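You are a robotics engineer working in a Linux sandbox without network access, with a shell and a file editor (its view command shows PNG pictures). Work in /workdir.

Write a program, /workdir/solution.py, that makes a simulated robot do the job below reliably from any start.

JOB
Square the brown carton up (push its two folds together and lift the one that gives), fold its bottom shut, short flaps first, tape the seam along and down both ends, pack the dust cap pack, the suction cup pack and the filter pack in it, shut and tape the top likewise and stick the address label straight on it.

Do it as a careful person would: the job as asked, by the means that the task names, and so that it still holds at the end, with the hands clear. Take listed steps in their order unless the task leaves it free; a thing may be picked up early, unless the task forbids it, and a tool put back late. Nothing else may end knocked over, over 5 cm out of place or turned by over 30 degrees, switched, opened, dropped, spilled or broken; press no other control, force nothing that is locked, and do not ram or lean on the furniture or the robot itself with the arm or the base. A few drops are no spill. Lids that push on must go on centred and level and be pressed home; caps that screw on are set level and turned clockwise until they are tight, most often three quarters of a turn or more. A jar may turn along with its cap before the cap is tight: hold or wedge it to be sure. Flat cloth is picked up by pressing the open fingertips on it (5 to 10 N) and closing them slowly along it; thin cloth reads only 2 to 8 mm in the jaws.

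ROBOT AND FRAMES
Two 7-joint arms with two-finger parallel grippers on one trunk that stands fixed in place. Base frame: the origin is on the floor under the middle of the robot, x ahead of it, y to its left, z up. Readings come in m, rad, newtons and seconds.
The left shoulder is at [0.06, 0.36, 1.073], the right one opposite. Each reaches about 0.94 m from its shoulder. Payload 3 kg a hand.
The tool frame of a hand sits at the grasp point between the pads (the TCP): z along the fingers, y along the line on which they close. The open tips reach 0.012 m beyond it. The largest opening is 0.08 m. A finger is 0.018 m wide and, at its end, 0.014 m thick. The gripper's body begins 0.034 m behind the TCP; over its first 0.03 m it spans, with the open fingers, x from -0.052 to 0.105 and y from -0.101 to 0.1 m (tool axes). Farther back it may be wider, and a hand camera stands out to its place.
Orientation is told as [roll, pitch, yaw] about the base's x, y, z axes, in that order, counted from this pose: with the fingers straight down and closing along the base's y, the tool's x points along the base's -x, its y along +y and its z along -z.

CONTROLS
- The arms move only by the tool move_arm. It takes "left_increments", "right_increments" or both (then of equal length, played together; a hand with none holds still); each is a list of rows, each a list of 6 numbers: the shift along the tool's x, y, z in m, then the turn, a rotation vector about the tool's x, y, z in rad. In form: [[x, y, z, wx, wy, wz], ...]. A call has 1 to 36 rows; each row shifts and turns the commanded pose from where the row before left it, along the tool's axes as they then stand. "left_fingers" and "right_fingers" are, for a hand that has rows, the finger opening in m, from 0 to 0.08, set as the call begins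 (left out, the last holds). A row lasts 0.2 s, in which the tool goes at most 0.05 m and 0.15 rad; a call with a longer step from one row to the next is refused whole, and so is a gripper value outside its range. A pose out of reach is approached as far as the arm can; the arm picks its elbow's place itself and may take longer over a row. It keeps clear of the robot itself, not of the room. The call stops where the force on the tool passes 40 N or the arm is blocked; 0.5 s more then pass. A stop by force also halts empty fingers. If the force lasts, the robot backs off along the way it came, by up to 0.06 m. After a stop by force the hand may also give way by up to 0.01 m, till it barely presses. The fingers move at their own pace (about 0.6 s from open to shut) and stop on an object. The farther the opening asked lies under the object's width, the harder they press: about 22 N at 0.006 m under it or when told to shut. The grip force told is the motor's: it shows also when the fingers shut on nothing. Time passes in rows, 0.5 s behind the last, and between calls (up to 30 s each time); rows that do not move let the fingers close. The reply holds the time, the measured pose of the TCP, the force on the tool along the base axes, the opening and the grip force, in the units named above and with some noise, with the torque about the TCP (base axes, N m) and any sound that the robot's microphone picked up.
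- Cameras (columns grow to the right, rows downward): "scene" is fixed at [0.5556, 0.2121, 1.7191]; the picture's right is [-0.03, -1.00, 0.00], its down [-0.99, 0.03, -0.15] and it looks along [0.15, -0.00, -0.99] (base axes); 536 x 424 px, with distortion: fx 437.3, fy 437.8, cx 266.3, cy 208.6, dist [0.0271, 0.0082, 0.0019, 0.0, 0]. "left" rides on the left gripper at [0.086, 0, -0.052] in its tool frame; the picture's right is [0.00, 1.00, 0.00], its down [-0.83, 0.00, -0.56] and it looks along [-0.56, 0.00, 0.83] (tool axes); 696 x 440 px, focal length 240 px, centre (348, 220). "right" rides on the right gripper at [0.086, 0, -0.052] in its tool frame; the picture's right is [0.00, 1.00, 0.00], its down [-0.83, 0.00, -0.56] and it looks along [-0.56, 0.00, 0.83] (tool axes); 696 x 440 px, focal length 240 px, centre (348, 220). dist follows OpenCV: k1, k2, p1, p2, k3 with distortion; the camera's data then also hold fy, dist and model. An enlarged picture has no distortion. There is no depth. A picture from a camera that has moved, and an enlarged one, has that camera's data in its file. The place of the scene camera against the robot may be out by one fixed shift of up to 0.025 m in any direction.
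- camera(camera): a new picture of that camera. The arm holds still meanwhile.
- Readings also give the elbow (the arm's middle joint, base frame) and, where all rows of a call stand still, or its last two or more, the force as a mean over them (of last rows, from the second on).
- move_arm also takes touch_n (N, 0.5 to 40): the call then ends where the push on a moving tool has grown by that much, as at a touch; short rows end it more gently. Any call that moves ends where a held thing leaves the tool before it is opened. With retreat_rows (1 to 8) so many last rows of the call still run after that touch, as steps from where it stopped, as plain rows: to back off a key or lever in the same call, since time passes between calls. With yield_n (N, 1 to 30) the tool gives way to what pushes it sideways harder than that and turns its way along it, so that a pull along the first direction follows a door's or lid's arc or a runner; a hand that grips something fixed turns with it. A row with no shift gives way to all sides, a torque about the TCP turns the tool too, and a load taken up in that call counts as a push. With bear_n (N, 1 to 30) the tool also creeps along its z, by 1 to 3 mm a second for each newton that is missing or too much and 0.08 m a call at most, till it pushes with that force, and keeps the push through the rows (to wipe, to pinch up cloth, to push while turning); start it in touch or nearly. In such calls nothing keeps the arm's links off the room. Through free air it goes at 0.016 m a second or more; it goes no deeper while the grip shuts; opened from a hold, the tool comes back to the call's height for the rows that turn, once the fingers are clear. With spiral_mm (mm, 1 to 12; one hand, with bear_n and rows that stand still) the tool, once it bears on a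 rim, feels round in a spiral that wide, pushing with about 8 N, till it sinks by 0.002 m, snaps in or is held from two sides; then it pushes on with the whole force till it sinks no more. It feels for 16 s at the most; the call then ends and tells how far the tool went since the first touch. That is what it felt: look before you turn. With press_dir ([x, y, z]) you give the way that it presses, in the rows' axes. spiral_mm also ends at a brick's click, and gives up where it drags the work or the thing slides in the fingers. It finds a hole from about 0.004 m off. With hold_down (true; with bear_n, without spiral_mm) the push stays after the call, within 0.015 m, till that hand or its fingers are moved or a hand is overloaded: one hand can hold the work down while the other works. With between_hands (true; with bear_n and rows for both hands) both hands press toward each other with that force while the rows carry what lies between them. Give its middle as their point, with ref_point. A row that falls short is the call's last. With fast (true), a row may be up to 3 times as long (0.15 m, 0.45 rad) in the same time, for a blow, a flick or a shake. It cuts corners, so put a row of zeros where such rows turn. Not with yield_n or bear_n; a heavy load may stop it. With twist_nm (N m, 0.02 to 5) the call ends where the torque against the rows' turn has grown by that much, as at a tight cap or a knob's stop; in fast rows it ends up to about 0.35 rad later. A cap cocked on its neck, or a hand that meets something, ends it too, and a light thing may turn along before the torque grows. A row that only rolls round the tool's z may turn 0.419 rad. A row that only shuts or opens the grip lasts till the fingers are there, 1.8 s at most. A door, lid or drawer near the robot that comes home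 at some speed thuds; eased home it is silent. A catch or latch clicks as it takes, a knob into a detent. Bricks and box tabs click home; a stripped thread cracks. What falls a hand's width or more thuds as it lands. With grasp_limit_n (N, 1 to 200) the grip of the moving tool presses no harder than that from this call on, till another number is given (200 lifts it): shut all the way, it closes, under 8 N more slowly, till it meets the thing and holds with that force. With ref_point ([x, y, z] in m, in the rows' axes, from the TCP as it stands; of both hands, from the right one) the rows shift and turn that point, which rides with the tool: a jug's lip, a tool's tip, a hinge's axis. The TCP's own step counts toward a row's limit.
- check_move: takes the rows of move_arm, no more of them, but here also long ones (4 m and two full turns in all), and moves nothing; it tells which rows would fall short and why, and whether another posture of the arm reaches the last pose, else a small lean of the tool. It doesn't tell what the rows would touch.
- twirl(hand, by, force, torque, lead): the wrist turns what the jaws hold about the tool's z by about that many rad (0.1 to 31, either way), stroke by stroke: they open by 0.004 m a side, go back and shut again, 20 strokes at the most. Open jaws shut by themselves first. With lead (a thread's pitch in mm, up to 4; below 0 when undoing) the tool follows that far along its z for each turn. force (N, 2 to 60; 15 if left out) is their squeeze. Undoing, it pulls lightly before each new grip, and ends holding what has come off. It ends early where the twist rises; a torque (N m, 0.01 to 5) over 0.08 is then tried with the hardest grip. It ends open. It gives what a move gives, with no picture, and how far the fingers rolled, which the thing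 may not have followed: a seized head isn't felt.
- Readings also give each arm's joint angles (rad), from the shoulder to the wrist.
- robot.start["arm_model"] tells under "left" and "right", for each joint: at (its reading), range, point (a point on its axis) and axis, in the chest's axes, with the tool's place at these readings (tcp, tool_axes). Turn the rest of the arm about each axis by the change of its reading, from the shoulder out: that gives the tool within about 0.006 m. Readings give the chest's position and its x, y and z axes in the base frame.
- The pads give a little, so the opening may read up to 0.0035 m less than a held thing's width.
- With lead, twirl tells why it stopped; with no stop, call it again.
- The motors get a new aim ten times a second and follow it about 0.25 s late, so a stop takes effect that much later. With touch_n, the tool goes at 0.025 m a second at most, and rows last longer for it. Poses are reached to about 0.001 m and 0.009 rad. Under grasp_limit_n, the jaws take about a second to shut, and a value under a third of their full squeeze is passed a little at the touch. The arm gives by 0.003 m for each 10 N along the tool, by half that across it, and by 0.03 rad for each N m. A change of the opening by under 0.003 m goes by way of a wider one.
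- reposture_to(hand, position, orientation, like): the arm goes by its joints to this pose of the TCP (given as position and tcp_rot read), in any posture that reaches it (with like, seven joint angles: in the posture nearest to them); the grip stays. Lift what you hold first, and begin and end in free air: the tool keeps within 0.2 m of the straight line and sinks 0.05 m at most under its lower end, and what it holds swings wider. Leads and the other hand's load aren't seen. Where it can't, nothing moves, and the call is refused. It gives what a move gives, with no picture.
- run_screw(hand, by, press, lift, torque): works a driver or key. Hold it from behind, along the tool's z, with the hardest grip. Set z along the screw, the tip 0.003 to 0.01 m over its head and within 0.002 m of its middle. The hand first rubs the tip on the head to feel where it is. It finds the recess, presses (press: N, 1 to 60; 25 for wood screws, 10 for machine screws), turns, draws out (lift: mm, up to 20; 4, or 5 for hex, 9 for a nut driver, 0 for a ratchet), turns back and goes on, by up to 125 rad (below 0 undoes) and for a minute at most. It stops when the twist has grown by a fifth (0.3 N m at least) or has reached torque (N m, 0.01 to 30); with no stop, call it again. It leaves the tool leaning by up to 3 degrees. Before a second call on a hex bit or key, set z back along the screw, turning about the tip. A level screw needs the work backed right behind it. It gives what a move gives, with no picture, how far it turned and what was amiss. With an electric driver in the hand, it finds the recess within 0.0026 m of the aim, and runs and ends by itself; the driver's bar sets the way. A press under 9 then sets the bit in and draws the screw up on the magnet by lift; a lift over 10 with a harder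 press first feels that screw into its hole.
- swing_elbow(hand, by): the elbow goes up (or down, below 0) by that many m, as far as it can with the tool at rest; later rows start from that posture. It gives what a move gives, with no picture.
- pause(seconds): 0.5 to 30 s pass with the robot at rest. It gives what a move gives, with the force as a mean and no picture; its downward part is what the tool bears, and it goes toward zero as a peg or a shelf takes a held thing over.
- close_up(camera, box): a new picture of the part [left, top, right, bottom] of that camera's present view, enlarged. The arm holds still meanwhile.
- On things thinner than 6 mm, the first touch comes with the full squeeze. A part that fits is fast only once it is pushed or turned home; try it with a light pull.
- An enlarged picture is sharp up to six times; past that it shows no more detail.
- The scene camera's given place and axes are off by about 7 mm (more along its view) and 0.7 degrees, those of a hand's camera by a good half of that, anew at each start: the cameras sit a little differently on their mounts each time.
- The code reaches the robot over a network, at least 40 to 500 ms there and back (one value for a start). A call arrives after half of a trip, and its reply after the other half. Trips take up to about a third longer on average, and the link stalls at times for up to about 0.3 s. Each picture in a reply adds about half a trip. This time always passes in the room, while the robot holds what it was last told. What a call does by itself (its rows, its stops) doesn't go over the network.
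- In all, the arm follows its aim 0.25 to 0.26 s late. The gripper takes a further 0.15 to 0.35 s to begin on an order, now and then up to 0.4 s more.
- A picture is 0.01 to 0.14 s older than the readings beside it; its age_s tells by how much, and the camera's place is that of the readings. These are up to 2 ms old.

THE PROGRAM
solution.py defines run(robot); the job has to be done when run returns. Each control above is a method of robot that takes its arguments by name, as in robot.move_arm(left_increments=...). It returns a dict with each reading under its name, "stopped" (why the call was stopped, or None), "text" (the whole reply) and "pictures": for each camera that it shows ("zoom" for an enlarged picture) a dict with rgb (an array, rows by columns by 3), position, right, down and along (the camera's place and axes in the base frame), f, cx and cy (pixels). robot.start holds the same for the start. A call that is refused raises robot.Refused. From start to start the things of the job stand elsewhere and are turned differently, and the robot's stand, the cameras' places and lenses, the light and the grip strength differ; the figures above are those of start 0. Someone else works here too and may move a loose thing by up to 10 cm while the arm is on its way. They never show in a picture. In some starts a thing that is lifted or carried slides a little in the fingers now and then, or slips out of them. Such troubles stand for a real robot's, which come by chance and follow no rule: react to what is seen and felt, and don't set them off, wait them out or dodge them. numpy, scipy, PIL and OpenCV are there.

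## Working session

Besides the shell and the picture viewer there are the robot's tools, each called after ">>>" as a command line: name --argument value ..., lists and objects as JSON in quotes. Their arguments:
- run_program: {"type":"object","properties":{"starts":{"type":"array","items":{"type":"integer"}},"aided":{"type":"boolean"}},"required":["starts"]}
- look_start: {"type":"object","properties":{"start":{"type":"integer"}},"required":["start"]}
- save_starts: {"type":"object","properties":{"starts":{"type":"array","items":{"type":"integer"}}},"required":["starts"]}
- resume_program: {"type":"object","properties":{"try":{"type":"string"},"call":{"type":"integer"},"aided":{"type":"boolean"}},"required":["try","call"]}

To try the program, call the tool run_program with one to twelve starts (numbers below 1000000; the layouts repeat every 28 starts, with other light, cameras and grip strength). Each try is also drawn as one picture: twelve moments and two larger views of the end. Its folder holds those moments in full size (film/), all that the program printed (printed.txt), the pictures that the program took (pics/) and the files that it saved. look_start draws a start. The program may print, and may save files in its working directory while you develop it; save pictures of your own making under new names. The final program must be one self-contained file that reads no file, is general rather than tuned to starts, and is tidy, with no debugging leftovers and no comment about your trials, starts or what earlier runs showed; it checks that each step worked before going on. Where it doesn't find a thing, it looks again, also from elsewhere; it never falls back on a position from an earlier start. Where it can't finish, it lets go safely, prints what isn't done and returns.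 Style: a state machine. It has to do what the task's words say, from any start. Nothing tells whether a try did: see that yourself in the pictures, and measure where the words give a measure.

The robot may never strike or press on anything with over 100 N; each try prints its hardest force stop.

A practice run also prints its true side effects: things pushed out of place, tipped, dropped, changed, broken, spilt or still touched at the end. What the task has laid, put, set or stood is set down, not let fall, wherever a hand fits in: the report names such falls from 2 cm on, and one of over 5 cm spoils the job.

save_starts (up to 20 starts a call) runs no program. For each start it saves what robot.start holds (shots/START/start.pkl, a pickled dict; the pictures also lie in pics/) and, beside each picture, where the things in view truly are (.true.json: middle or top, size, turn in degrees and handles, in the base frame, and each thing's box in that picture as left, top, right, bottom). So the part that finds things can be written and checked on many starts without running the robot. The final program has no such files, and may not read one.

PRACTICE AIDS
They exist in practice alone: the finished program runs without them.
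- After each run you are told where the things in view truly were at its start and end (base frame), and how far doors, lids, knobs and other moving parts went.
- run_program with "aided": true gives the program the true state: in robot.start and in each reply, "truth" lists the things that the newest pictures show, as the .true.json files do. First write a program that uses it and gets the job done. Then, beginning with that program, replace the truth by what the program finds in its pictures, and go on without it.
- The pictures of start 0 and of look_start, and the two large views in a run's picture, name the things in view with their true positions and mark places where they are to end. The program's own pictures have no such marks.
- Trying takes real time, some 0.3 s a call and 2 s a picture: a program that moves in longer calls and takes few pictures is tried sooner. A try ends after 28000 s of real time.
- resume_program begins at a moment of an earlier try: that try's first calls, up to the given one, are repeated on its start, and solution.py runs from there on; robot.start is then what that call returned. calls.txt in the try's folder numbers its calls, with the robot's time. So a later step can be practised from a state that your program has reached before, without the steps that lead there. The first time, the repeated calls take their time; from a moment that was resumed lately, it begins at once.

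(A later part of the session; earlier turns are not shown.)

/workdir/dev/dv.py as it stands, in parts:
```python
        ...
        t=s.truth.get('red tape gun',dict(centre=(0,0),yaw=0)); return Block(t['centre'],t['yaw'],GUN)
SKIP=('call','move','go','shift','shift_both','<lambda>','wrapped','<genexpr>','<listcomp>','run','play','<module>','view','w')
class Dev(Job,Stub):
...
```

>>> run_program --starts '[0,5,8,30,35,37,40,46]' --aided true

```text
start 0: the program ran to its end; ended at 1243 s after 500 calls; force stops 0; side effects: none; picture: runs/084_start0/film.png
truly, at the start (base frame, m): brown carton middle [0.686, 0.379, 0.742], turned -57.0 degrees; dust cap pack middle [0.656, 0.03, 0.76], turned -29.0 degrees; brown carton inside top [0.65, 0.356, 0.818], turned -57.0 degrees; suction cup pack middle [0.898, 0.153, 0.758], turned -148.0 degrees; filter pack middle [0.612, -0.077, 0.756], turned 0.0 degrees; address label middle [0.841, -0.001, 0.815], turned -83.0 degrees; brown carton left bottom flap middle [0.598, 0.364, 0.748], turned to 0.0 degrees (shut 90.0, open 0.0); brown carton front bottom flap middle [0.613, 0.332, 0.742], turned to 0.0 degrees (shut 90.0, open 0.0); brown carton left wall middle [0.667, 0.409, 0.748], turned to 2.0 degrees (shut 90.0, open 0.0); brown carton right bottom flap middle [0.718, 0.179, 0.744], turned to -0.0 degrees (shut 90.0, open 0.0); brown carton back bottom flap middle [0.695, 0.206, 0.751], turned to 0.0 degrees (shut 90.0, open 0.0); brown carton left top flap middle [0.736, 0.454, 0.748], turned to 0.0 degrees (shut 90.0, open 0.0)
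truly, at the end (base frame, m): brown carton middle [0.577, 0.263, 0.79], turned 32.0 degrees; address label middle [0.624, 0.167, 0.84], turned -57.0 degrees; red tape gun middle [0.753, 0.597, 0.769], turned -3.0 degrees; brown carton front top flap middle [0.597, 0.231, 0.838], turned to 90.2 degrees (shut 90.0, open 0.0); brown carton right top flap middle [0.683, 0.238, 0.834], turned to 89.9 degrees (shut 90.0, open 0.0)
truly, parts that move: brown carton left bottom flap turns from 90 (shut) to 0 (open) degrees: 0 at the start, 0 to 114.6 on the way, 89.7 at the end; brown carton front bottom flap turns from 90 (shut) to 0 (open) degrees: 0 at the start, 0 to 90.3 on the way, 90 at the end; brown carton left wall turns from 90 (shut) to 0 (open) degrees: 2 at the start, 2 to 134.8 on the way, 88 at the end; brown carton right bottom flap turns from 90 (shut) to 0 (open) degrees: -0 at the start, -0 to 127.4 on the way, 89.7 at the end; brown carton back bottom flap turns from 90 (shut) to 0 (open) degrees: 0 at the start, 0 to 90.3 on the way, 90 at the end; brown carton left top flap turns from 90 (shut) to 0 (open) degrees: 0 at the start, 0 to 115.8 on the way, 89.9 at the end; brown carton front top flap turns from 90 (shut) to 0 (open) degrees: 0 at the start, -80.6 to 90.3 on the way, 90.2 at the end; brown carton back wall turns from 90 (shut) to 0 (open) degrees: 178 at the start, 45.2 to 178 on the way, 92 at the end
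; done; 5; calls; 500; ##########################

start 5: the program ran to its end; ended at 660 s after 267 calls; force stops 5, the hardest at 44 N; side effects: none; picture: runs/084_start5/film.png
truly, at the start (base frame, m): dust cap pack middle [0.695, 0.039, 0.76], turned 131.0 degrees; brown carton inside top [0.7, 0.398, 0.818], turned -107.0 degrees; suction cup pack middle [0.91, 0.203, 0.758], turned 164.0 degrees; filter pack middle [0.803, -0.082, 0.756], turned 179.0 degrees; address label middle [0.898, 0.046, 0.815], turned -69.0 degrees; brown carton right wall middle [0.685, 0.208, 0.744], turned to 2.0 degrees (shut 90.0, open 0.0); brown carton right bottom flap middle [0.606, 0.233, 0.744], turned to -0.0 degrees (shut 90.0, open 0.0); brown carton right top flap middle [0.763, 0.184, 0.744], turned to -0.0 degrees (shut 90.0, open 0.0); brown carton back wall middle [0.695, 0.242, 0.751], turned to 178.0 degrees (shut 90.0, open 0.0); brown carton back bottom flap middle [0.613, 0.268, 0.751], turned to 0.0 degrees (shut 90.0, open 0.0); brown carton back top flap middle [0.778, 0.216, 0.751], turned to 0.0 degrees (shut 90.0, open 0.0); brown carton front bottom flap middle [0.658, 0.411, 0.742], turned to 0.0 degrees (shut 90.0, open 0.0); brown carton left bottom flap middle [0.672, 0.443, 0.748], turned to 0.0 degrees (shut 90.0, open 0.0); label feeder middle [0.922, 0.055, 0.777], turned -69.0 degrees
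truly, at the end (base frame, m): brown carton middle [0.624, 0.236, 0.864], turned -148.0 degrees; dust cap pack middle [0.63, -0.114, 0.76], turned -180.0 degrees; brown carton inside top [0.664, 0.17, 0.906], turned -148.0 degrees; suction cup pack middle [0.628, 0.852, 0.758], turned -180.0 degrees; filter pack middle [0.751, -0.129, 0.756], turned 180.0 degrees; address label middle [0.898, 0.046, 0.815], turned -69.0 degrees; brown carton front bottom flap middle [0.624, 0.235, 0.95], turned to 1.5 degrees (shut 90.0, open 0.0); brown carton left bottom flap middle [0.725, 0.209, 0.919], turned to 73.2 degrees (shut 90.0, open 0.0)
truly, parts that move: brown carton right wall turns from 90 (shut) to 0 (open) degrees: 2 at the start, 2 to 90.8 on the way, 87.8 at the end; brown carton right bottom flap turns from 90 (shut) to 0 (open) degrees: -0 at the start, -0 to 125.4 on the way, 87.1 at the end; brown carton right top flap turns from 90 (shut) to 0 (open) degrees: -0 at the start, -0 to 0.2 on the way, 0.2 at the end; brown carton back wall turns from 90 (shut) to 0 (open) degrees: 178 at the start, 48.8 to 178 on the way, 92.2 at the end; brown carton back bottom flap turns from 90 (shut) to 0 (open) degrees: 0 at the start, 0 to 33.5 on the way, 16.2 at the end; brown carton back top flap turns from 90 (shut) to 0 (open) degrees: 0 at the start, -1.6 to 0.5 on the way, -0.9 at the end; brown carton front bottom flap turns from 90 (shut) to 0 (open) degrees: 0 at the start, 0 to 2.4 on the way, 1.5 at the end; brown carton left bottom flap turns from 90 (shut) to 0 (open) degrees: 0 at the start, 0 to 114.3 on the way, 73.2 at the end
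; done; 1; calls; 267; ; #150 fold_long: stopped in row 18 (right hand): the force on the t; #180 fold_long: stopped in row 8 (right hand): the force on the to; #198 fold_long: stopped in row 8 (right hand): the force on the to; #229 fold_long: stopped in row 8 (right hand): the force on the to; #260 fold_long: stopped in row 8 (right hand): the force on the to

start 8: the program ran to its end; ended at 1432 s after 542 calls; force stops 0; side effects: none; picture: runs/084_start8/film.png
truly, at the start (base frame, m): dust cap pack middle [0.679, 0.056, 0.76], turned -109.0 degrees; brown carton inside top [0.675, 0.412, 0.818], turned -70.0 degrees; suction cup pack middle [0.779, 0.084, 0.758], turned 122.0 degrees; filter pack middle [0.683, -0.067, 0.756], turned 144.0 degrees; address label middle [0.912, 0.062, 0.815], turned -85.0 degrees; brown carton left bottom flap middle [0.625, 0.431, 0.748], turned to 0.0 degrees (shut 90.0, open 0.0); brown carton front bottom flap middle [0.634, 0.397, 0.742], turned to 0.0 degrees (shut 90.0, open 0.0); brown carton left wall middle [0.703, 0.459, 0.748], turned to 2.0 degrees (shut 90.0, open 0.0); brown carton back bottom flap middle [0.685, 0.256, 0.751], turned to 0.0 degrees (shut 90.0, open 0.0); brown carton left top flap middle [0.78, 0.487, 0.748], turned to 0.0 degrees (shut 90.0, open 0.0); brown carton back wall middle [0.766, 0.285, 0.751], turned to 178.0 degrees (shut 90.0, open 0.0)
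truly, at the end (base frame, m): brown carton middle [0.634, 0.254, 0.79], turned 32.0 degrees; address label middle [0.681, 0.163, 0.84], turned -58.0 degrees; brown carton front top flap middle [0.655, 0.222, 0.838], turned to 90.1 degrees (shut 90.0, open 0.0)
truly, parts that move: brown carton left bottom flap turns from 90 (shut) to 0 (open) degrees: 0 at the start, 0 to 136.9 on the way, 89.7 at the end; brown carton front bottom flap turns from 90 (shut) to 0 (open) degrees: 0 at the start, 0 to 90.3 on the way, 89.9 at the end; brown carton left wall turns from 90 (shut) to 0 (open) degrees: 2 at the start, 2 to 131 on the way, 88.9 at the end; brown carton back bottom flap turns from 90 (shut) to 0 (open) degrees: 0 at the start, 0 to 90.3 on the way, 89.9 at the end; brown carton left top flap turns from 90 (shut) to 0 (open) degrees: 0 at the start, 0 to 122.8 on the way, 89.8 at the end; brown carton back wall turns from 90 (shut) to 0 (open) degrees: 178 at the start, 49 to 178 on the way, 91.1 at the end; brown carton front top flap turns from 90 (shut) to 0 (open) degrees: 0 at the start, -74.3 to 90.3 on the way, 90.1 at the end; brown carton back top flap turns from 90 (shut) to 0 (open) degrees: 0 at the start, -0.4 to 90.3 on the way, 90.2 at the end
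; done; 5; calls; 542; ##########################; #358 pack: the suction cup pack does not show in the carton

start 30: the program ran to its end; ended at 1267 s after 463 calls; force stops 0; side effects: none; picture: runs/084_start30/film.png
truly, at the start (base frame, m): dust cap pack middle [0.684, -0.187, 0.76], turned 113.0 degrees; brown carton inside top [0.7, 0.363, 0.818], turned -80.0 degrees; suction cup pack middle [0.667, 0.03, 0.758], turned -175.0 degrees; filter pack middle [0.711, -0.08, 0.756], turned -21.0 degrees; address label middle [0.866, -0.019, 0.815], turned -71.0 degrees; brown carton left bottom flap middle [0.654, 0.391, 0.748], turned to 0.0 degrees (shut 90.0, open 0.0); brown carton front bottom flap middle [0.656, 0.355, 0.742], turned to 0.0 degrees (shut 90.0, open 0.0); brown carton back bottom flap middle [0.681, 0.208, 0.751], turned to 0.0 degrees (shut 90.0, open 0.0); brown carton left wall middle [0.735, 0.404, 0.748], turned to 2.0 degrees (shut 90.0, open 0.0); brown carton right bottom flap middle [0.691, 0.174, 0.744], turned to -0.0 degrees (shut 90.0, open 0.0); brown carton back wall middle [0.767, 0.222, 0.751], turned to 178.0 degrees (shut 90.0, open 0.0); brown carton right wall middle [0.772, 0.187, 0.744], turned to 2.0 degrees (shut 90.0, open 0.0); brown carton left top flap middle [0.817, 0.418, 0.748], turned to 0.0 degrees (shut 90.0, open 0.0); label feeder middle [0.89, -0.011, 0.777], turned -71.0 degrees; brown carton front top flap middle [0.826, 0.384, 0.742], turned to 0.0 degrees (shut 90.0, open 0.0)
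truly, at the end (base frame, m): brown carton middle [0.58, 0.269, 0.79], turned 31.0 degrees; address label middle [0.628, 0.174, 0.84], turned -59.0 degrees; brown carton front top flap middle [0.6, 0.236, 0.838], turned to 90.1 degrees (shut 90.0, open 0.0); red tape gun middle [0.767, 0.661, 0.769], turned -20.0 degrees; brown carton right top flap middle [0.686, 0.241, 0.834], turned to 89.9 degrees (shut 90.0, open 0.0)
truly, parts that move: brown carton left bottom flap turns from 90 (shut) to 0 (open) degrees: 0 at the start, 0 to 118.3 on the way, 89.7 at the end; brown carton front bottom flap turns from 90 (shut) to 0 (open) degrees: 0 at the start, -0.1 to 90.3 on the way, 90 at the end; brown carton back bottom flap turns from 90 (shut) to 0 (open) degrees: 0 at the start, 0 to 90.3 on the way, 90 at the end; brown carton left wall turns from 90 (shut) to 0 (open) degrees: 2 at the start, 2 to 135 on the way, 87.6 at the end; brown carton right bottom flap turns from 90 (shut) to 0 (open) degrees: -0 at the start, -0 to 124.4 on the way, 89.7 at the end; brown carton back wall turns from 90 (shut) to 0 (open) degrees: 178 at the start, 45 to 178 on the way, 92.4 at the end; brown carton right wall turns from 90 (shut) to 0 (open) degrees: 2 at the start, 2 to 135 on the way, 87.6 at the end; brown carton left top flap turns from 90 (shut) to 0 (open) degrees: 0 at the start, 0 to 115.9 on the way, 89.9 at the end
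; done; 5; calls; 463; ##########################

start 35: the program ran to its end; ended at 1290 s after 509 calls; force stops 0; side effects: none; picture: runs/084_start35/film.png
truly, at the start (base frame, m): dust cap pack middle [0.728, 0.039, 0.76], turned 60.0 degrees; brown carton inside top [0.644, 0.338, 0.818], turned -78.0 degrees; suction cup pack middle [0.631, -0.127, 0.758], turned 54.0 degrees; filter pack middle [0.778, -0.101, 0.756], turned 44.0 degrees; address label middle [0.837, 0.048, 0.815], turned -93.0 degrees; brown carton left bottom flap middle [0.597, 0.364, 0.748], turned to 0.0 degrees (shut 90.0, open 0.0); brown carton front bottom flap middle [0.601, 0.329, 0.742], turned to 0.0 degrees (shut 90.0, open 0.0); brown carton left wall middle [0.678, 0.381, 0.748], turned to 2.0 degrees (shut 90.0, open 0.0); brown carton left top flap middle [0.759, 0.398, 0.748], turned to 0.0 degrees (shut 90.0, open 0.0); brown carton front top flap middle [0.77, 0.365, 0.742], turned to 0.0 degrees (shut 90.0, open 0.0); brown carton back bottom flap middle [0.633, 0.182, 0.751], turned to 0.0 degrees (shut 90.0, open 0.0); brown carton back wall middle [0.717, 0.2, 0.751], turned to 178.0 degrees (shut 90.0, open 0.0); brown carton right bottom flap middle [0.644, 0.149, 0.744], turned to -0.0 degrees (shut 90.0, open 0.0); red tape gun middle [0.727, 0.607, 0.769], turned -10.0 degrees; brown carton right wall middle [0.724, 0.166, 0.744], turned to 2.0 degrees (shut 90.0, open 0.0); brown carton back top flap middle [0.801, 0.218, 0.751], turned to 0.0 degrees (shut 90.0, open 0.0)
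truly, at the end (base frame, m): brown carton middle [0.583, 0.294, 0.79], turned 32.0 degrees; address label middle [0.629, 0.198, 0.84], turned -60.0 degrees; red tape gun middle [0.725, 0.607, 0.769], turned -10.0 degrees; brown carton front top flap middle [0.603, 0.261, 0.838], turned to 90.1 degrees (shut 90.0, open 0.0); brown carton right top flap middle [0.686, 0.267, 0.834], turned to 89.9 degrees (shut 90.0, open 0.0)
truly, parts that move: brown carton left bottom flap turns from 90 (shut) to 0 (open) degrees: 0 at the start, 0 to 123.3 on the way, 89.7 at the end; brown carton front bottom flap turns from 90 (shut) to 0 (open) degrees: 0 at the start, 0 to 90.3 on the way, 90 at the end; brown carton left wall turns from 90 (shut) to 0 (open) degrees: 2 at the start, 2 to 135 on the way, 89.6 at the end; brown carton left top flap turns from 90 (shut) to 0 (open) degrees: 0 at the start, 0 to 114.7 on the way, 89.9 at the end; brown carton front top flap turns from 90 (shut) to 0 (open) degrees: 0 at the start, -79.9 to 90.3 on the way, 90.1 at the end; brown carton back bottom flap turns from 90 (shut) to 0 (open) degrees: 0 at the start, 0 to 90.3 on the way, 90 at the end; brown carton back wall turns from 90 (shut) to 0 (open) degrees: 178 at the start, 45 to 178 on the way, 90.4 at the end; brown carton right bottom flap turns from 90 (shut) to 0 (open) degrees: -0 at the start, -0 to 114 on the way, 89.7 at the end
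; done; 5; calls; 509; ##########################; #376 fetch_gun: the tape gun has slipped in the fingers

start 37: the program ran to its end; ended at 1463 s after 583 calls; force stops 0; side effects: none; picture: runs/084_start37/film.png
truly, at the start (base frame, m): dust cap pack middle [0.615, -0.08, 0.76], turned -104.0 degrees; brown carton inside top [0.627, 0.38, 0.818], turned -66.0 degrees; suction cup pack middle [0.669, 0.033, 0.758], turned -137.0 degrees; filter pack middle [0.721, -0.098, 0.756], turned 7.0 degrees; address label middle [0.888, -0.02, 0.815], turned -95.0 degrees; brown carton left bottom flap middle [0.576, 0.395, 0.748], turned to 0.0 degrees (shut 90.0, open 0.0); brown carton front bottom flap middle [0.587, 0.361, 0.742], turned to 0.0 degrees (shut 90.0, open 0.0); brown carton left wall middle [0.651, 0.429, 0.748], turned to 2.0 degrees (shut 90.0, open 0.0); brown carton back bottom flap middle [0.649, 0.225, 0.751], turned to 0.0 degrees (shut 90.0, open 0.0); brown carton left top flap middle [0.726, 0.463, 0.748], turned to 0.0 degrees (shut 90.0, open 0.0); brown carton front top flap middle [0.744, 0.433, 0.742], turned to 0.0 degrees (shut 90.0, open 0.0); brown carton back wall middle [0.727, 0.261, 0.751], turned to 178.0 degrees (shut 90.0, open 0.0); brown carton right bottom flap middle [0.667, 0.194, 0.744], turned to -0.0 degrees (shut 90.0, open 0.0); brown carton back top flap middle [0.806, 0.296, 0.751], turned to 0.0 degrees (shut 90.0, open 0.0)
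truly, at the end (base frame, m): brown carton middle [0.582, 0.264, 0.79], turned 31.0 degrees; address label middle [0.888, -0.02, 0.815], turned -95.0 degrees; brown carton front top flap middle [0.602, 0.231, 0.838], turned to 90.2 degrees (shut 90.0, open 0.0); red tape gun middle [0.758, 0.669, 0.769], turned -13.0 degrees
truly, parts that move: brown carton left bottom flap turns from 90 (shut) to 0 (open) degrees: 0 at the start, 0 to 116.4 on the way, 89.7 at the end; brown carton front bottom flap turns from 90 (shut) to 0 (open) degrees: 0 at the start, 0 to 90.3 on the way, 90 at the end; brown carton left wall turns from 90 (shut) to 0 (open) degrees: 2 at the start, 2 to 132.9 on the way, 87.8 at the end; brown carton back bottom flap turns from 90 (shut) to 0 (open) degrees: 0 at the start, 0 to 90.3 on the way, 90 at the end; brown carton left top flap turns from 90 (shut) to 0 (open) degrees: 0 at the start, 0 to 117 on the way, 89.9 at the end; brown carton front top flap turns from 90 (shut) to 0 (open) degrees: 0 at the start, -80.5 to 90.3 on the way, 90.2 at the end; brown carton back wall turns from 90 (shut) to 0 (open) degrees: 178 at the start, 47.1 to 178 on the way, 92.2 at the end; brown carton right bottom flap turns from 90 (shut) to 0 (open) degrees: -0 at the start, -0 to 126.9 on the way, 89.7 at the end
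; done; 4; calls; 583; ##########################; #458 take_label_off: the label is not to be seen clearly; #488 take_label_off: the label is not to be seen clearly; #518 take_label_off: the label is not to be seen clearly; #548 take_label_off: the label is not to be seen clearly; #578 take_label_off: the label is not to be seen clearly

start 40: the program ran to its end; ended at 1225 s after 491 calls; force stops 0; side effects: none; picture: runs/084_start40/film.png
truly, at the start (base frame, m): dust cap pack middle [0.766, -0.114, 0.76], turned -112.0 degrees; brown carton inside top [0.678, 0.38, 0.818], turned -90.0 degrees; suction cup pack middle [0.747, 0.069, 0.758], turned 101.0 degrees; filter pack middle [0.646, -0.03, 0.756], turned 41.0 degrees; address label middle [0.855, -0.005, 0.815], turned -90.0 degrees; brown carton front bottom flap middle [0.634, 0.38, 0.742], turned to 0.0 degrees (shut 90.0, open 0.0); brown carton left bottom flap middle [0.638, 0.415, 0.748], turned to 0.0 degrees (shut 90.0, open 0.0); brown carton back bottom flap middle [0.634, 0.23, 0.751], turned to 0.0 degrees (shut 90.0, open 0.0); brown carton right bottom flap middle [0.638, 0.195, 0.744], turned to -0.0 degrees (shut 90.0, open 0.0); label feeder middle [0.881, -0.005, 0.777], turned -90.0 degrees; brown carton left wall middle [0.72, 0.415, 0.748], turned to 2.0 degrees (shut 90.0, open 0.0); brown carton back wall middle [0.72, 0.23, 0.751], turned to 178.0 degrees (shut 90.0, open 0.0); brown carton right wall middle [0.72, 0.195, 0.744], turned to 2.0 degrees (shut 90.0, open 0.0); brown carton left top flap middle [0.802, 0.415, 0.748], turned to 0.0 degrees (shut 90.0, open 0.0); brown carton front top flap middle [0.806, 0.38, 0.742], turned to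 0.0 degrees (shut 90.0, open 0.0); brown carton back top flap middle [0.806, 0.23, 0.751], turned to 0.0 degrees (shut 90.0, open 0.0)
truly, at the end (base frame, m): brown carton middle [0.585, 0.263, 0.79], turned 32.0 degrees; address label middle [0.633, 0.173, 0.84], turned -57.0 degrees; red tape gun middle [0.731, 0.621, 0.769], turned -10.0 degrees; brown carton front top flap middle [0.605, 0.231, 0.838], turned to 90.2 degrees (shut 90.0, open 0.0)
truly, parts that move: brown carton front bottom flap turns from 90 (shut) to 0 (open) degrees: 0 at the start, 0 to 90.3 on the way, 90 at the end; brown carton left bottom flap turns from 90 (shut) to 0 (open) degrees: 0 at the start, 0 to 126 on the way, 89.7 at the end; brown carton back bottom flap turns from 90 (shut) to 0 (open) degrees: 0 at the start, 0 to 90.3 on the way, 90 at the end; brown carton right bottom flap turns from 90 (shut) to 0 (open) degrees: -0 at the start, -0 to 114 on the way, 89.7 at the end; brown carton left wall turns from 90 (shut) to 0 (open) degrees: 2 at the start, 2 to 131.6 on the way, 88.7 at the end; brown carton back wall turns from 90 (shut) to 0 (open) degrees: 178 at the start, 48.4 to 178 on the way, 91.3 at the end; brown carton right wall turns from 90 (shut) to 0 (open) degrees: 2 at the start, 2 to 90.7 on the way, 88.7 at the end; brown carton left top flap turns from 90 (shut) to 0 (open) degrees: 0 at the start, 0 to 119.9 on the way, 90 at the end
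; done; 5; calls; 491; ##########################; #20 align_carton: the suction cup pack is not in the hand

start 46: the program ran to its end; ended at 1457 s after 560 calls; force stops 1, the hardest at 40 N; side effects: none; picture: runs/084_start46/film.png
truly, at the start (base frame, m): dust cap pack middle [0.575, 0.001, 0.76], turned 89.0 degrees; brown carton inside top [0.678, 0.38, 0.818], turned -90.0 degrees; suction cup pack middle [0.767, 0.038, 0.758], turned 76.0 degrees; filter pack middle [0.789, -0.132, 0.756], turned -27.0 degrees; address label middle [0.855, -0.005, 0.815], turned -90.0 degrees; brown carton left bottom flap middle [0.638, 0.415, 0.748], turned to 0.0 degrees (shut 90.0, open 0.0); brown carton front bottom flap middle [0.634, 0.38, 0.742], turned to 0.0 degrees (shut 90.0, open 0.0); brown carton left wall middle [0.72, 0.415, 0.748], turned to 2.0 degrees (shut 90.0, open 0.0); label feeder middle [0.881, -0.005, 0.777], turned -90.0 degrees; brown carton back bottom flap middle [0.634, 0.23, 0.751], turned to 0.0 degrees (shut 90.0, open 0.0); brown carton right bottom flap middle [0.638, 0.195, 0.744], turned to -0.0 degrees (shut 90.0, open 0.0); brown carton back wall middle [0.72, 0.23, 0.751], turned to 178.0 degrees (shut 90.0, open 0.0); brown carton left top flap middle [0.803, 0.415, 0.748], turned to 0.0 degrees (shut 90.0, open 0.0); red tape gun middle [0.734, 0.621, 0.769], turned -10.0 degrees; brown carton front top flap middle [0.806, 0.38, 0.742], turned to 0.0 degrees (shut 90.0, open 0.0); brown carton right wall middle [0.72, 0.194, 0.744], turned to 2.0 degrees (shut 90.0, open 0.0)
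truly, at the end (base frame, m): brown carton middle [0.576, 0.267, 0.79], turned 33.0 degrees; address label middle [0.627, 0.173, 0.84], turned -57.0 degrees; red tape gun middle [0.737, 0.621, 0.769], turned -11.0 degrees; brown carton front top flap middle [0.597, 0.235, 0.838], turned to 90.2 degrees (shut 90.0, open 0.0); brown carton right top flap middle [0.682, 0.243, 0.834], turned to 89.9 degrees (shut 90.0, open 0.0)
truly, parts that move: brown carton left bottom flap turns from 90 (shut) to 0 (open) degrees: 0 at the start, 0 to 117.6 on the way, 89.7 at the end; brown carton front bottom flap turns from 90 (shut) to 0 (open) degrees: 0 at the start, 0 to 90.3 on the way, 90 at the end; brown carton left wall turns from 90 (shut) to 0 (open) degrees: 2 at the start, 2 to 130 on the way, 88.5 at the end; brown carton back bottom flap turns from 90 (shut) to 0 (open) degrees: 0 at the start, 0 to 90.3 on the way, 90 at the end; brown carton right bottom flap turns from 90 (shut) to 0 (open) degrees: -0 at the start, -0 to 120.4 on the way, 89.7 at the end; brown carton back wall turns from 90 (shut) to 0 (open) degrees: 178 at the start, 50 to 178 on the way, 91.5 at the end; brown carton left top flap turns from 90 (shut) to 0 (open) degrees: 0 at the start, 0 to 119.6 on the way, 89.9 at the end; brown carton front top flap turns from 90 (shut) to 0 (open) degrees: 0 at the start, -81 to 90.3 on the way, 90.2 at the end
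; done; 5; calls; 560; ##########################; #64 clear_packs: a pose was out of reach; #308 pack: the dust cap pack is not in the hand; #380 pack: something is in the way of the fingers
```

View /workdir/runs/084_start0/film.png

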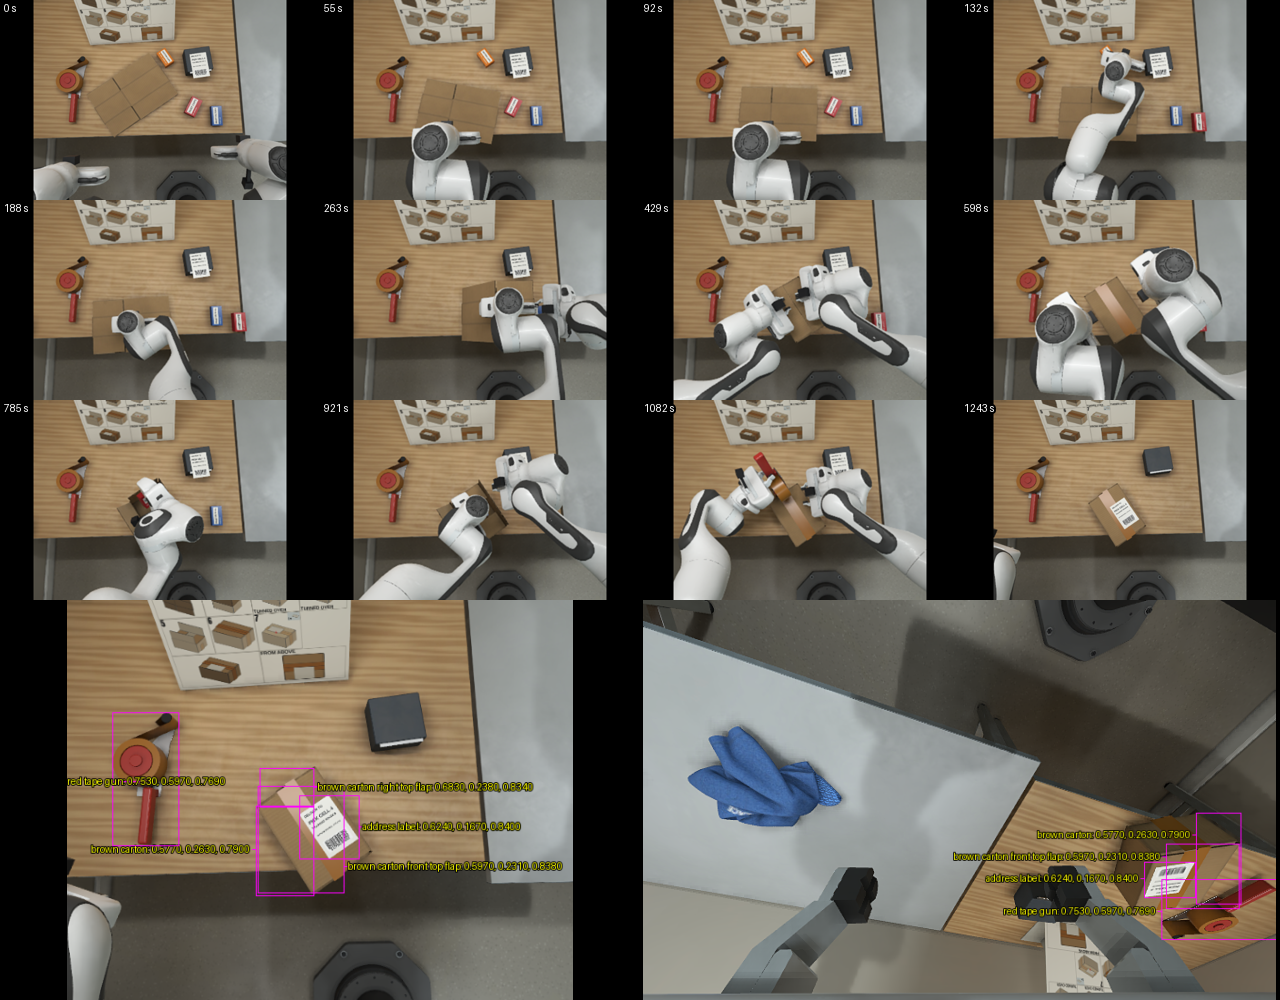

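```bash
cd /workdir; ls runs/084_start0/film; cat runs/084_start0/printed.txt | tail; p(){ awk -v a=$2 -v b=$3 '{n=substr($1,2)+0} /^#/ && n>=a && n<=b || /^(FIT|==|TROUBLE)/ && m>=a && m<=b; /^#/{m=n}' runs/084_start$1/log.txt | cut -c1-${4:-200}; }; p 5 128 152 230
```

```text
00_0s.png
01_55s.png
02_92s.png
03_132s.png
04_188s.png
05_263s.png
06_429s.png
07_598s.png
08_785s.png
09_921s.png
10_1082s.png
11_1243s.png
; done; 5; calls; 500; ##########################
#128 bring>carry>_play bear_=7 L(-74 65 1) F(-3.6 6.2 1.4) g39.5 R(25 -94 2) F(3.2 -6.5 1.7) g40.1 {lw=90}
#129 bring>carry>_play L(-80 72 0) F(-1.2 0.7 -0.2) g39.5 R(29 -99 0) F(0.3 0.6 -0.2) g40.1
#130 bring>carry>_play L(-96 98 90) F(0.3 -0.1 -0.3) g39.5 R(45 -125 89) F(-0.2 0.6 -0.6) g40.1
#131 look_at>travel>_play L(0 120 284) F(0.3 -0.2 -0.6) g79.3 R(-65 -119 285) F(-0.4 -0.8 -0.6) g80.0
#132 find_carton>track>look_at camera
#133 find_carton>track>look_at camera
FIT #133 carton_in  2 [0.674 0.152] 31.2 [0.33] cpu 2.1 guess [ 0.  1. -1.] open 0.247 skew 0.6 err [-1.  -1.2 -0.8]
#134 fold_short>fold_short_flaps>_play L(182 0 102) F(2.0 -0.4 -0.9) g79.3 R(-182 -1 100) F(-0.1 0.3 -0.1) g80.0
#135 fold_short>fold_short_flaps>_play L(122 0 29) F(-1.0 0.3 4.0) g79.4 R(-121 0 32) F(2.1 -0.6 6.6) g80.0 {lbf=114 lw=88 rbf=124}
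#136 fold_short>fold_short_flaps pause L(121 0 29) F(0.6 -0.2 3.9) g79.4 R(-121 0 31) F(1.3 0.1 5.7) g80.0 {lbf=114 lw=88 rbf=125}
#137 fold_short>fold_short_flaps>_play L(132 0 74) F(-0.2 0.1 -0.9) g79.3 R(-132 0 74) F(1.2 -0.6 0.7) g80.0 {lbf=67 lw=88 rbf=74}
#138 fold_short>fold_short_flaps>_play L(130 1 165) F(0.4 -0.3 -0.5) g79.3 R(-132 1 164) F(0.1 0.4 -1.4) g80.0
#139 cover_short_flaps>take_seam_posture>_play L(29 198 191) F(0.0 1.0 -0.3) g79.3 R(37 -119 206) F(-0.1 -0.6 -0.6) g1.7
#140 cover_short_flaps>take_seam_posture>reposture reposture_to
#141 fold_short>cover_short_flaps>_play R(47 -111 133) F(-0.3 0.3 0.1) g1.7
#142 fold_short>cover_short_flaps>_play L(1 55 104) F(0.2 -0.4 0.1) g79.3
#143 fold_short>cover_short_flaps>_play L(0 58 58) F(-0.5 0.9 2.5) g79.4 {lbf=91 lw=87 rbf=92}
#144 fold_short>cover_short_flaps>_play R(47 -87 132) F(-0.4 -0.5 0.4) g2.0 {bbf=4 lbf=91 lw=87 rbf=91}
#145 fold_short>cover_short_flaps>_play bear_=10 R(47 -87 131) F(-1.4 -0.3 7.9) g2.4 {bbf=3 lbf=91 lw=87 rbf=91}
#146 fold_short>cover_short_flaps>_play bear_=10 R(47 -71 128) F(-2.4 -2.9 11.6) g2.4 {bbf=15 lbf=91 lw=87 rbf=91}
#147 fold_short>cover_short_flaps>_play bear_=10 R(47 -53 119) F(-2.1 -0.4 9.1) g2.4 {bbf=32 lbf=91 lw=88 rbf=91}
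#148 fold_short>cover_short_flaps>_play L(0 57 184) F(-0.0 -1.2 0.1) g79.7 R(47 -53 118) F(-1.6 0.1 8.8) g2.1 {bbf=32 lbf=81 lw=87 rbf=88}
== #148 fold_long t=382 real=524
#149 fold_long>fold_long_flaps>_play L(53 107 112) F(0.3 -0.9 0.8) g30.0 R(47 -54 116) F(0.8 -1.8 5.1) g2.0 {bbf=32 ftf=2 lbf=81 lw=87 rbf=88}
#150 fold_long>fold_long_flaps>_play R(51 -44 100) F(0.2 -3.2 5.8) g2.1 STOP stopped in row 18 (right hand): the force on the tool passed its limit {bbf=34 btf=-2 fbf=2 ftf=4 lbf=82 lw=88 rbf=88}
TROUBLE #150 fold_long stopped in row 18 (right hand): the force on the tool passed its limit at 42 N (the readings are from after the stop); the commanded pose is now the measured one
#151 recover>let_go>_play L(54 130 147) F(0.4 0.0 0.6) g41.7 R(50 -43 100) F(0.2 -1.9 5.5) g2.1 {bbf=33 ftf=2 lbf=82 lw=88 rbf=88}
#152 recover>let_go>_play R(43 -58 134) F(-0.2 0.0 1.7) g13.9 {bbf=17 ftf=2 lbf=74 lw=88 rbf=88}
```

```bash
cd /workdir; sed -i "s/SKIP=('call',/SKIP=('_play','call',/" dev/dv.py; cat > /tmp/p.sh <<'E'
#!/bin/bash
# run start from to width
awk -v a=$3 -v b=$4 '{n=substr($1,2)+0} /^#/ && n>=a && n<=b || /^(FIT|==|TROUBLE)/ && m>=a && m<=b; /^#/{m=n}' /workdir/runs/$1_start$2/log.txt | sed -e 's/>_play//; s/^\(#[0-9]* \)[a-z_<>]*>\([a-z_]*>[a-z_]*\)/\1\2/' | cut -c1-${5:-190}
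E
chmod +x /tmp/p.sh; /tmp/p.sh 084 5 153 200 170 | grep -v "camera\|travel"; for f in runs/08[34]_start*/log.txt; do echo $f | cut -c6-16 | tr '\n' ' '; grep -B2 "^== .*fold_long" $f | grep cover | grep -o "{.*}" | head -4| tr '\n' ' '; echo; done
```

```text
#154 let_go>ease L(80 429 237) F(-0.1 -0.1 -0.1) g41.7
#155 ease>reposture reposture_to
#156 let_go>ease R(-479 -356 233) F(0.2 -0.4 -0.1) g13.9
#157 ease>reposture reposture_to
== #157 shut_again t=405 real=550
FIT #160 carton_in  2 [0.658 0.186] 30.9 [0.22] cpu 2.7 guess [-16.  34.  -0.] open 0.247 skew 2.8 err [ 0.4 -1.5 -1.2]
FIT #160 carton_in  2 [0.657 0.186] 32.5 [0.24] cpu 2.5 guess [-17.  33.   1.] ajar 0.174 skew 2.1 err [-0.6 -1.8  0.4]
FIT #160 carton_in  2 [0.658 0.186] 32.2 [0.19] cpu 2.5 guess [-16.  34.   1.] shut 0.174 skew 2.5 err [-0.  -1.5  0.2]
FIT #163 carton_in  2 [0.658 0.185] 32.2 [0.24] cpu 2.4 guess [ 0. -1. -0.] ajar 0.174 skew 1.8 err [-0.4 -2.6  0.2]
#164 bring>carry L(-30 112 2) F(0.4 -0.4 -0.4) g40.0 R(-30 -111 1) F(0.2 -0.7 -0.5) g40.2
#165 bring>carry L(-30 96 1) F(-0.8 0.2 -0.7) g40.0 R(-30 -96 1) F(-0.4 -1.3 0.2) g40.2
#166 bring>carry bear_=7 L(-30 93 1) F(-0.6 6.2 0.7) g40.0 R(-30 -94 2) F(0.4 -5.9 -0.1) g40.2 {bbf=16 lbf=73 lw=88 rbf=88}
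#167 bring>carry bear_=7 L(-34 56 9) F(-0.2 6.1 -1.0) g40.2 R(-34 -131 11) F(-0.0 -5.9 -0.8) g40.2 {bbf=16 lbf=72 lw=88 rbf=88}
#168 bring>carry bear_=7 L(-33 56 3) F(0.3 7.3 -0.5) g39.9 R(-35 -131 5) F(-0.5 -7.2 -0.5) g40.2
#169 bring>carry bear_=7 L(-34 56 2) F(0.1 6.7 -0.4) g39.9 R(-35 -131 3) F(-0.5 -7.2 -0.7) g40.2
#170 bring>carry bear_=7 L(-34 55 0) F(-0.3 7.2 1.4) g39.9 R(-34 -132 2) F(-0.5 -7.1 1.5) g40.2
#171 bring>carry L(-35 64 0) F(0.5 -0.1 -0.1) g39.9 R(-35 -139 0) F(-0.4 0.1 -0.2) g39.9
#172 bring>carry L(-35 94 89) F(0.5 -0.7 0.6) g39.9 R(-35 -169 90) F(0.0 -0.4 -0.7) g39.9
FIT #175 carton_in  2 [0.675 0.15 ] 32.4 [0.23] cpu 2.1 guess [ 2. -1.  0.] ajar 0.174 skew 1.7 err [-0.3 -1.6  0.2]
#176 shut_again>take_seam_posture L(30 199 191) F(0.4 1.3 0.0) g80.1 R(31 -118 206) F(0.1 0.5 -0.1) g2.5
#177 take_seam_posture>reposture reposture_to
#178 shut_again R(43 -72 133) F(-0.7 0.2 -0.2) g2.5
== #178 fold_long t=457 real=620
#179 fold_long>fold_long_flaps L(52 109 113) F(-0.1 0.6 0.6) g29.8
#180 fold_long>fold_long_flaps L(54 112 111) F(-0.3 3.7 0.1) g29.7 R(48 -50 130) F(0.2 -3.1 5.6) g2.0 STOP stopped in row 8 (right hand): the force on the tool passed its
TROUBLE #180 fold_long stopped in row 8 (right hand): the force on the tool passed its limit at 42 N (the readings are from after the stop); the commanded pose is now the
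#181 recover>let_go L(53 129 149) F(0.5 -0.3 0.0) g41.7 R(48 -49 130) F(-0.4 -0.4 3.7) g2.0 {bbf=17 lbf=73 lw=87 rbf=88}
#182 recover>let_go R(40 -65 166) F(0.6 0.2 -0.1) g14.2 {bbf=17 lbf=72 lw=87 rbf=88}
#184 let_go>ease L(89 430 236) F(-0.0 -0.0 0.1) g41.7
#185 ease>reposture reposture_to
#186 let_go>ease R(-485 -344 236) F(0.1 0.2 -0.2) g14.2
#187 ease>reposture reposture_to
== #187 shut_again t=475 real=638
FIT #190 carton_in  2 [0.664 0.169] 29.5 [0.22] cpu 2.6 guess [-11.  19.  -3.] open 0.247 skew 2.6 err [-0.5 -0.1 -1.8]
FIT #190 carton_in  2 [0.664 0.167] 31.4 [0.24] cpu 2.4 guess [-12.  17.  -1.] ajar 0.174 skew 2.0 err [-0.9 -1.7  0.2]
FIT #190 carton_in  2 [0.664 0.167] 31.4 [0.19] cpu 2.5 guess [-11.  18.  -1.] shut 0.174 skew 2.3 err [-0.7 -1.5  0.1]
FIT #193 carton_in  2 [0.664 0.167] 31.2 [0.23] cpu 2.7 guess [ 0.  0. -0.] ajar 0.174 skew 2.1 err [-0.6 -1.7 -0.1]
#194 shut_again>take_seam_posture L(30 199 190) F(-0.3 0.4 0.4) g79.7 R(43 -118 207) F(1.0 0.2 -0.2) g1.9
#195 take_seam_posture>reposture reposture_to
#196 shut_again R(47 -71 135) F(-1.4 -0.4 0.9) g1.9
== #196 fold_long t=499 real=672
#197 fold_long>fold_long_flaps L(52 109 113) F(0.1 -0.2 0.5) g29.7
#198 fold_long>fold_long_flaps R(49 -50 130) F(0.6 -3.3 5.6) g1.8 STOP stopped in row 8 (right hand): the force on the tool passed its limit  {bbf=18 lbf=73 lw=87 rbf=88}
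TROUBLE #198 fold_long stopped in row 8 (right hand): the force on the tool passed its limit at 42 N (the readings are from after the stop); the commanded pose is now the
#199 recover>let_go L(51 130 148) F(0.0 -0.1 0.2) g41.2 R(49 -49 130) F(-0.5 -0.9 2.9) g1.9 {bbf=17 lbf=73 lw=87 rbf=88}
#200 recover>let_go R(41 -65 168) F(0.5 0.6 -1.1) g13.8 {bbf=17 lbf=72 lw=87 rbf=88}
083_start0/ 
083_start29 {bbf=36 lbf=91 lw=88 rbf=91} {bbf=36 lbf=84 lw=89 rbf=87} 
083_start30 {bbf=30 lbf=91 lw=88 rbf=91} {bbf=30 lbf=80 lw=87 rbf=88} 
083_start32 {bbf=35 lbf=91 lw=89 rbf=92} {bbf=35 lbf=84 lw=89 rbf=87} 
083_start35 
083_start37 {bbf=32 lbf=91 lw=89 rbf=91} {bbf=32 lbf=83 lw=89 rbf=86} 
083_start5/ {bbf=31 lbf=91 lw=88 rbf=92} {bbf=32 lbf=81 lw=87 rbf=88} 
083_start8/ {bbf=31 lbf=92 lw=88 rbf=91} {bbf=31 lbf=82 lw=88 rbf=87} 
084_start0/ {bbf=34 lbf=90 lw=88 rbf=91} {bbf=35 lbf=82 lw=88 rbf=88} {bbf=90 btf=32 fbf=90 ftf=-46 lbf=90 ltf=90 lw=88 rbf=90 rtf=91} {bbf=90 btf=32 fbf=90 ftf=-46 lbf=90 ltf=82 lw=88 rbf=90 rtf=88} 
084_start30 {bbf=30 lbf=90 lw=88 rbf=91} {bbf=30 lbf=81 lw=88 rbf=88} {bbf=90 btf=30 fbf=90 ftf=-46 lbf=90 ltf=91 lw=88 rbf=90 rtf=91} {bbf=90 btf=30 fbf=90 ftf=-46 lbf=90 ltf=81 lw=88 rbf=90 rtf=88} 
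084_start35 {bbf=33 lbf=92 lw=90 rbf=92} {bbf=33 lbf=84 lw=90 rbf=86} {bbf=90 btf=30 fbf=90 ftf=-45 lbf=90 ltf=90 lw=90 rbf=90 rtf=90} {bbf=90 btf=31 fbf=90 ftf=-45 lbf=90 ltf=84 lw=90 rbf=90 rtf=85} 
084_start37 {bbf=30 lbf=90 lw=88 rbf=90} {bbf=31 lbf=82 lw=88 rbf=88} {bbf=90 btf=29 fbf=90 ftf=-46 lbf=90 ltf=91 lw=88 rbf=90 rtf=91} {bbf=90 btf=30 fbf=90 ftf=-46 lbf=90 ltf=81 lw=88 rbf=90 rtf=88} 
084_start40 {bbf=31 lbf=91 lw=89 rbf=91} {bbf=31 lbf=82 lw=89 rbf=87} {bbf=90 btf=29 fbf=90 ftf=-46 lbf=90 ltf=92 lw=89 rbf=90 rtf=92} {bbf=90 btf=30 fbf=90 ftf=-46 lbf=90 ltf=82 lw=89 rbf=90 rtf=86} 
084_start46 {bbf=34 btf=2 lbf=92 lw=89 rbf=92} {bbf=34 lbf=83 lw=89 rbf=87} {bbf=90 btf=31 fbf=90 ftf=-46 lbf=90 ltf=91 lw=89 rbf=90 rtf=91} {bbf=90 btf=31 fbf=90 ftf=-46 lbf=90 ltf=82 lw=89 rbf=90 rtf=87} 
084_start5/ {bbf=32 lbf=91 lw=88 rbf=91} {bbf=32 lbf=81 lw=87 rbf=88} 
084_start8/ {bbf=25 lbf=89 lw=88 rbf=90} {bbf=25 lbf=82 lw=89 rbf=86} {bbf=90 btf=31 fbf=90 ftf=-42 lbf=90 ltf=90 lw=89 rbf=90 rtf=90} {bbf=90 btf=31 fbf=90 ftf=-42 lbf=90 ltf=83 lw=89 rbf=90 rtf=86} 
```

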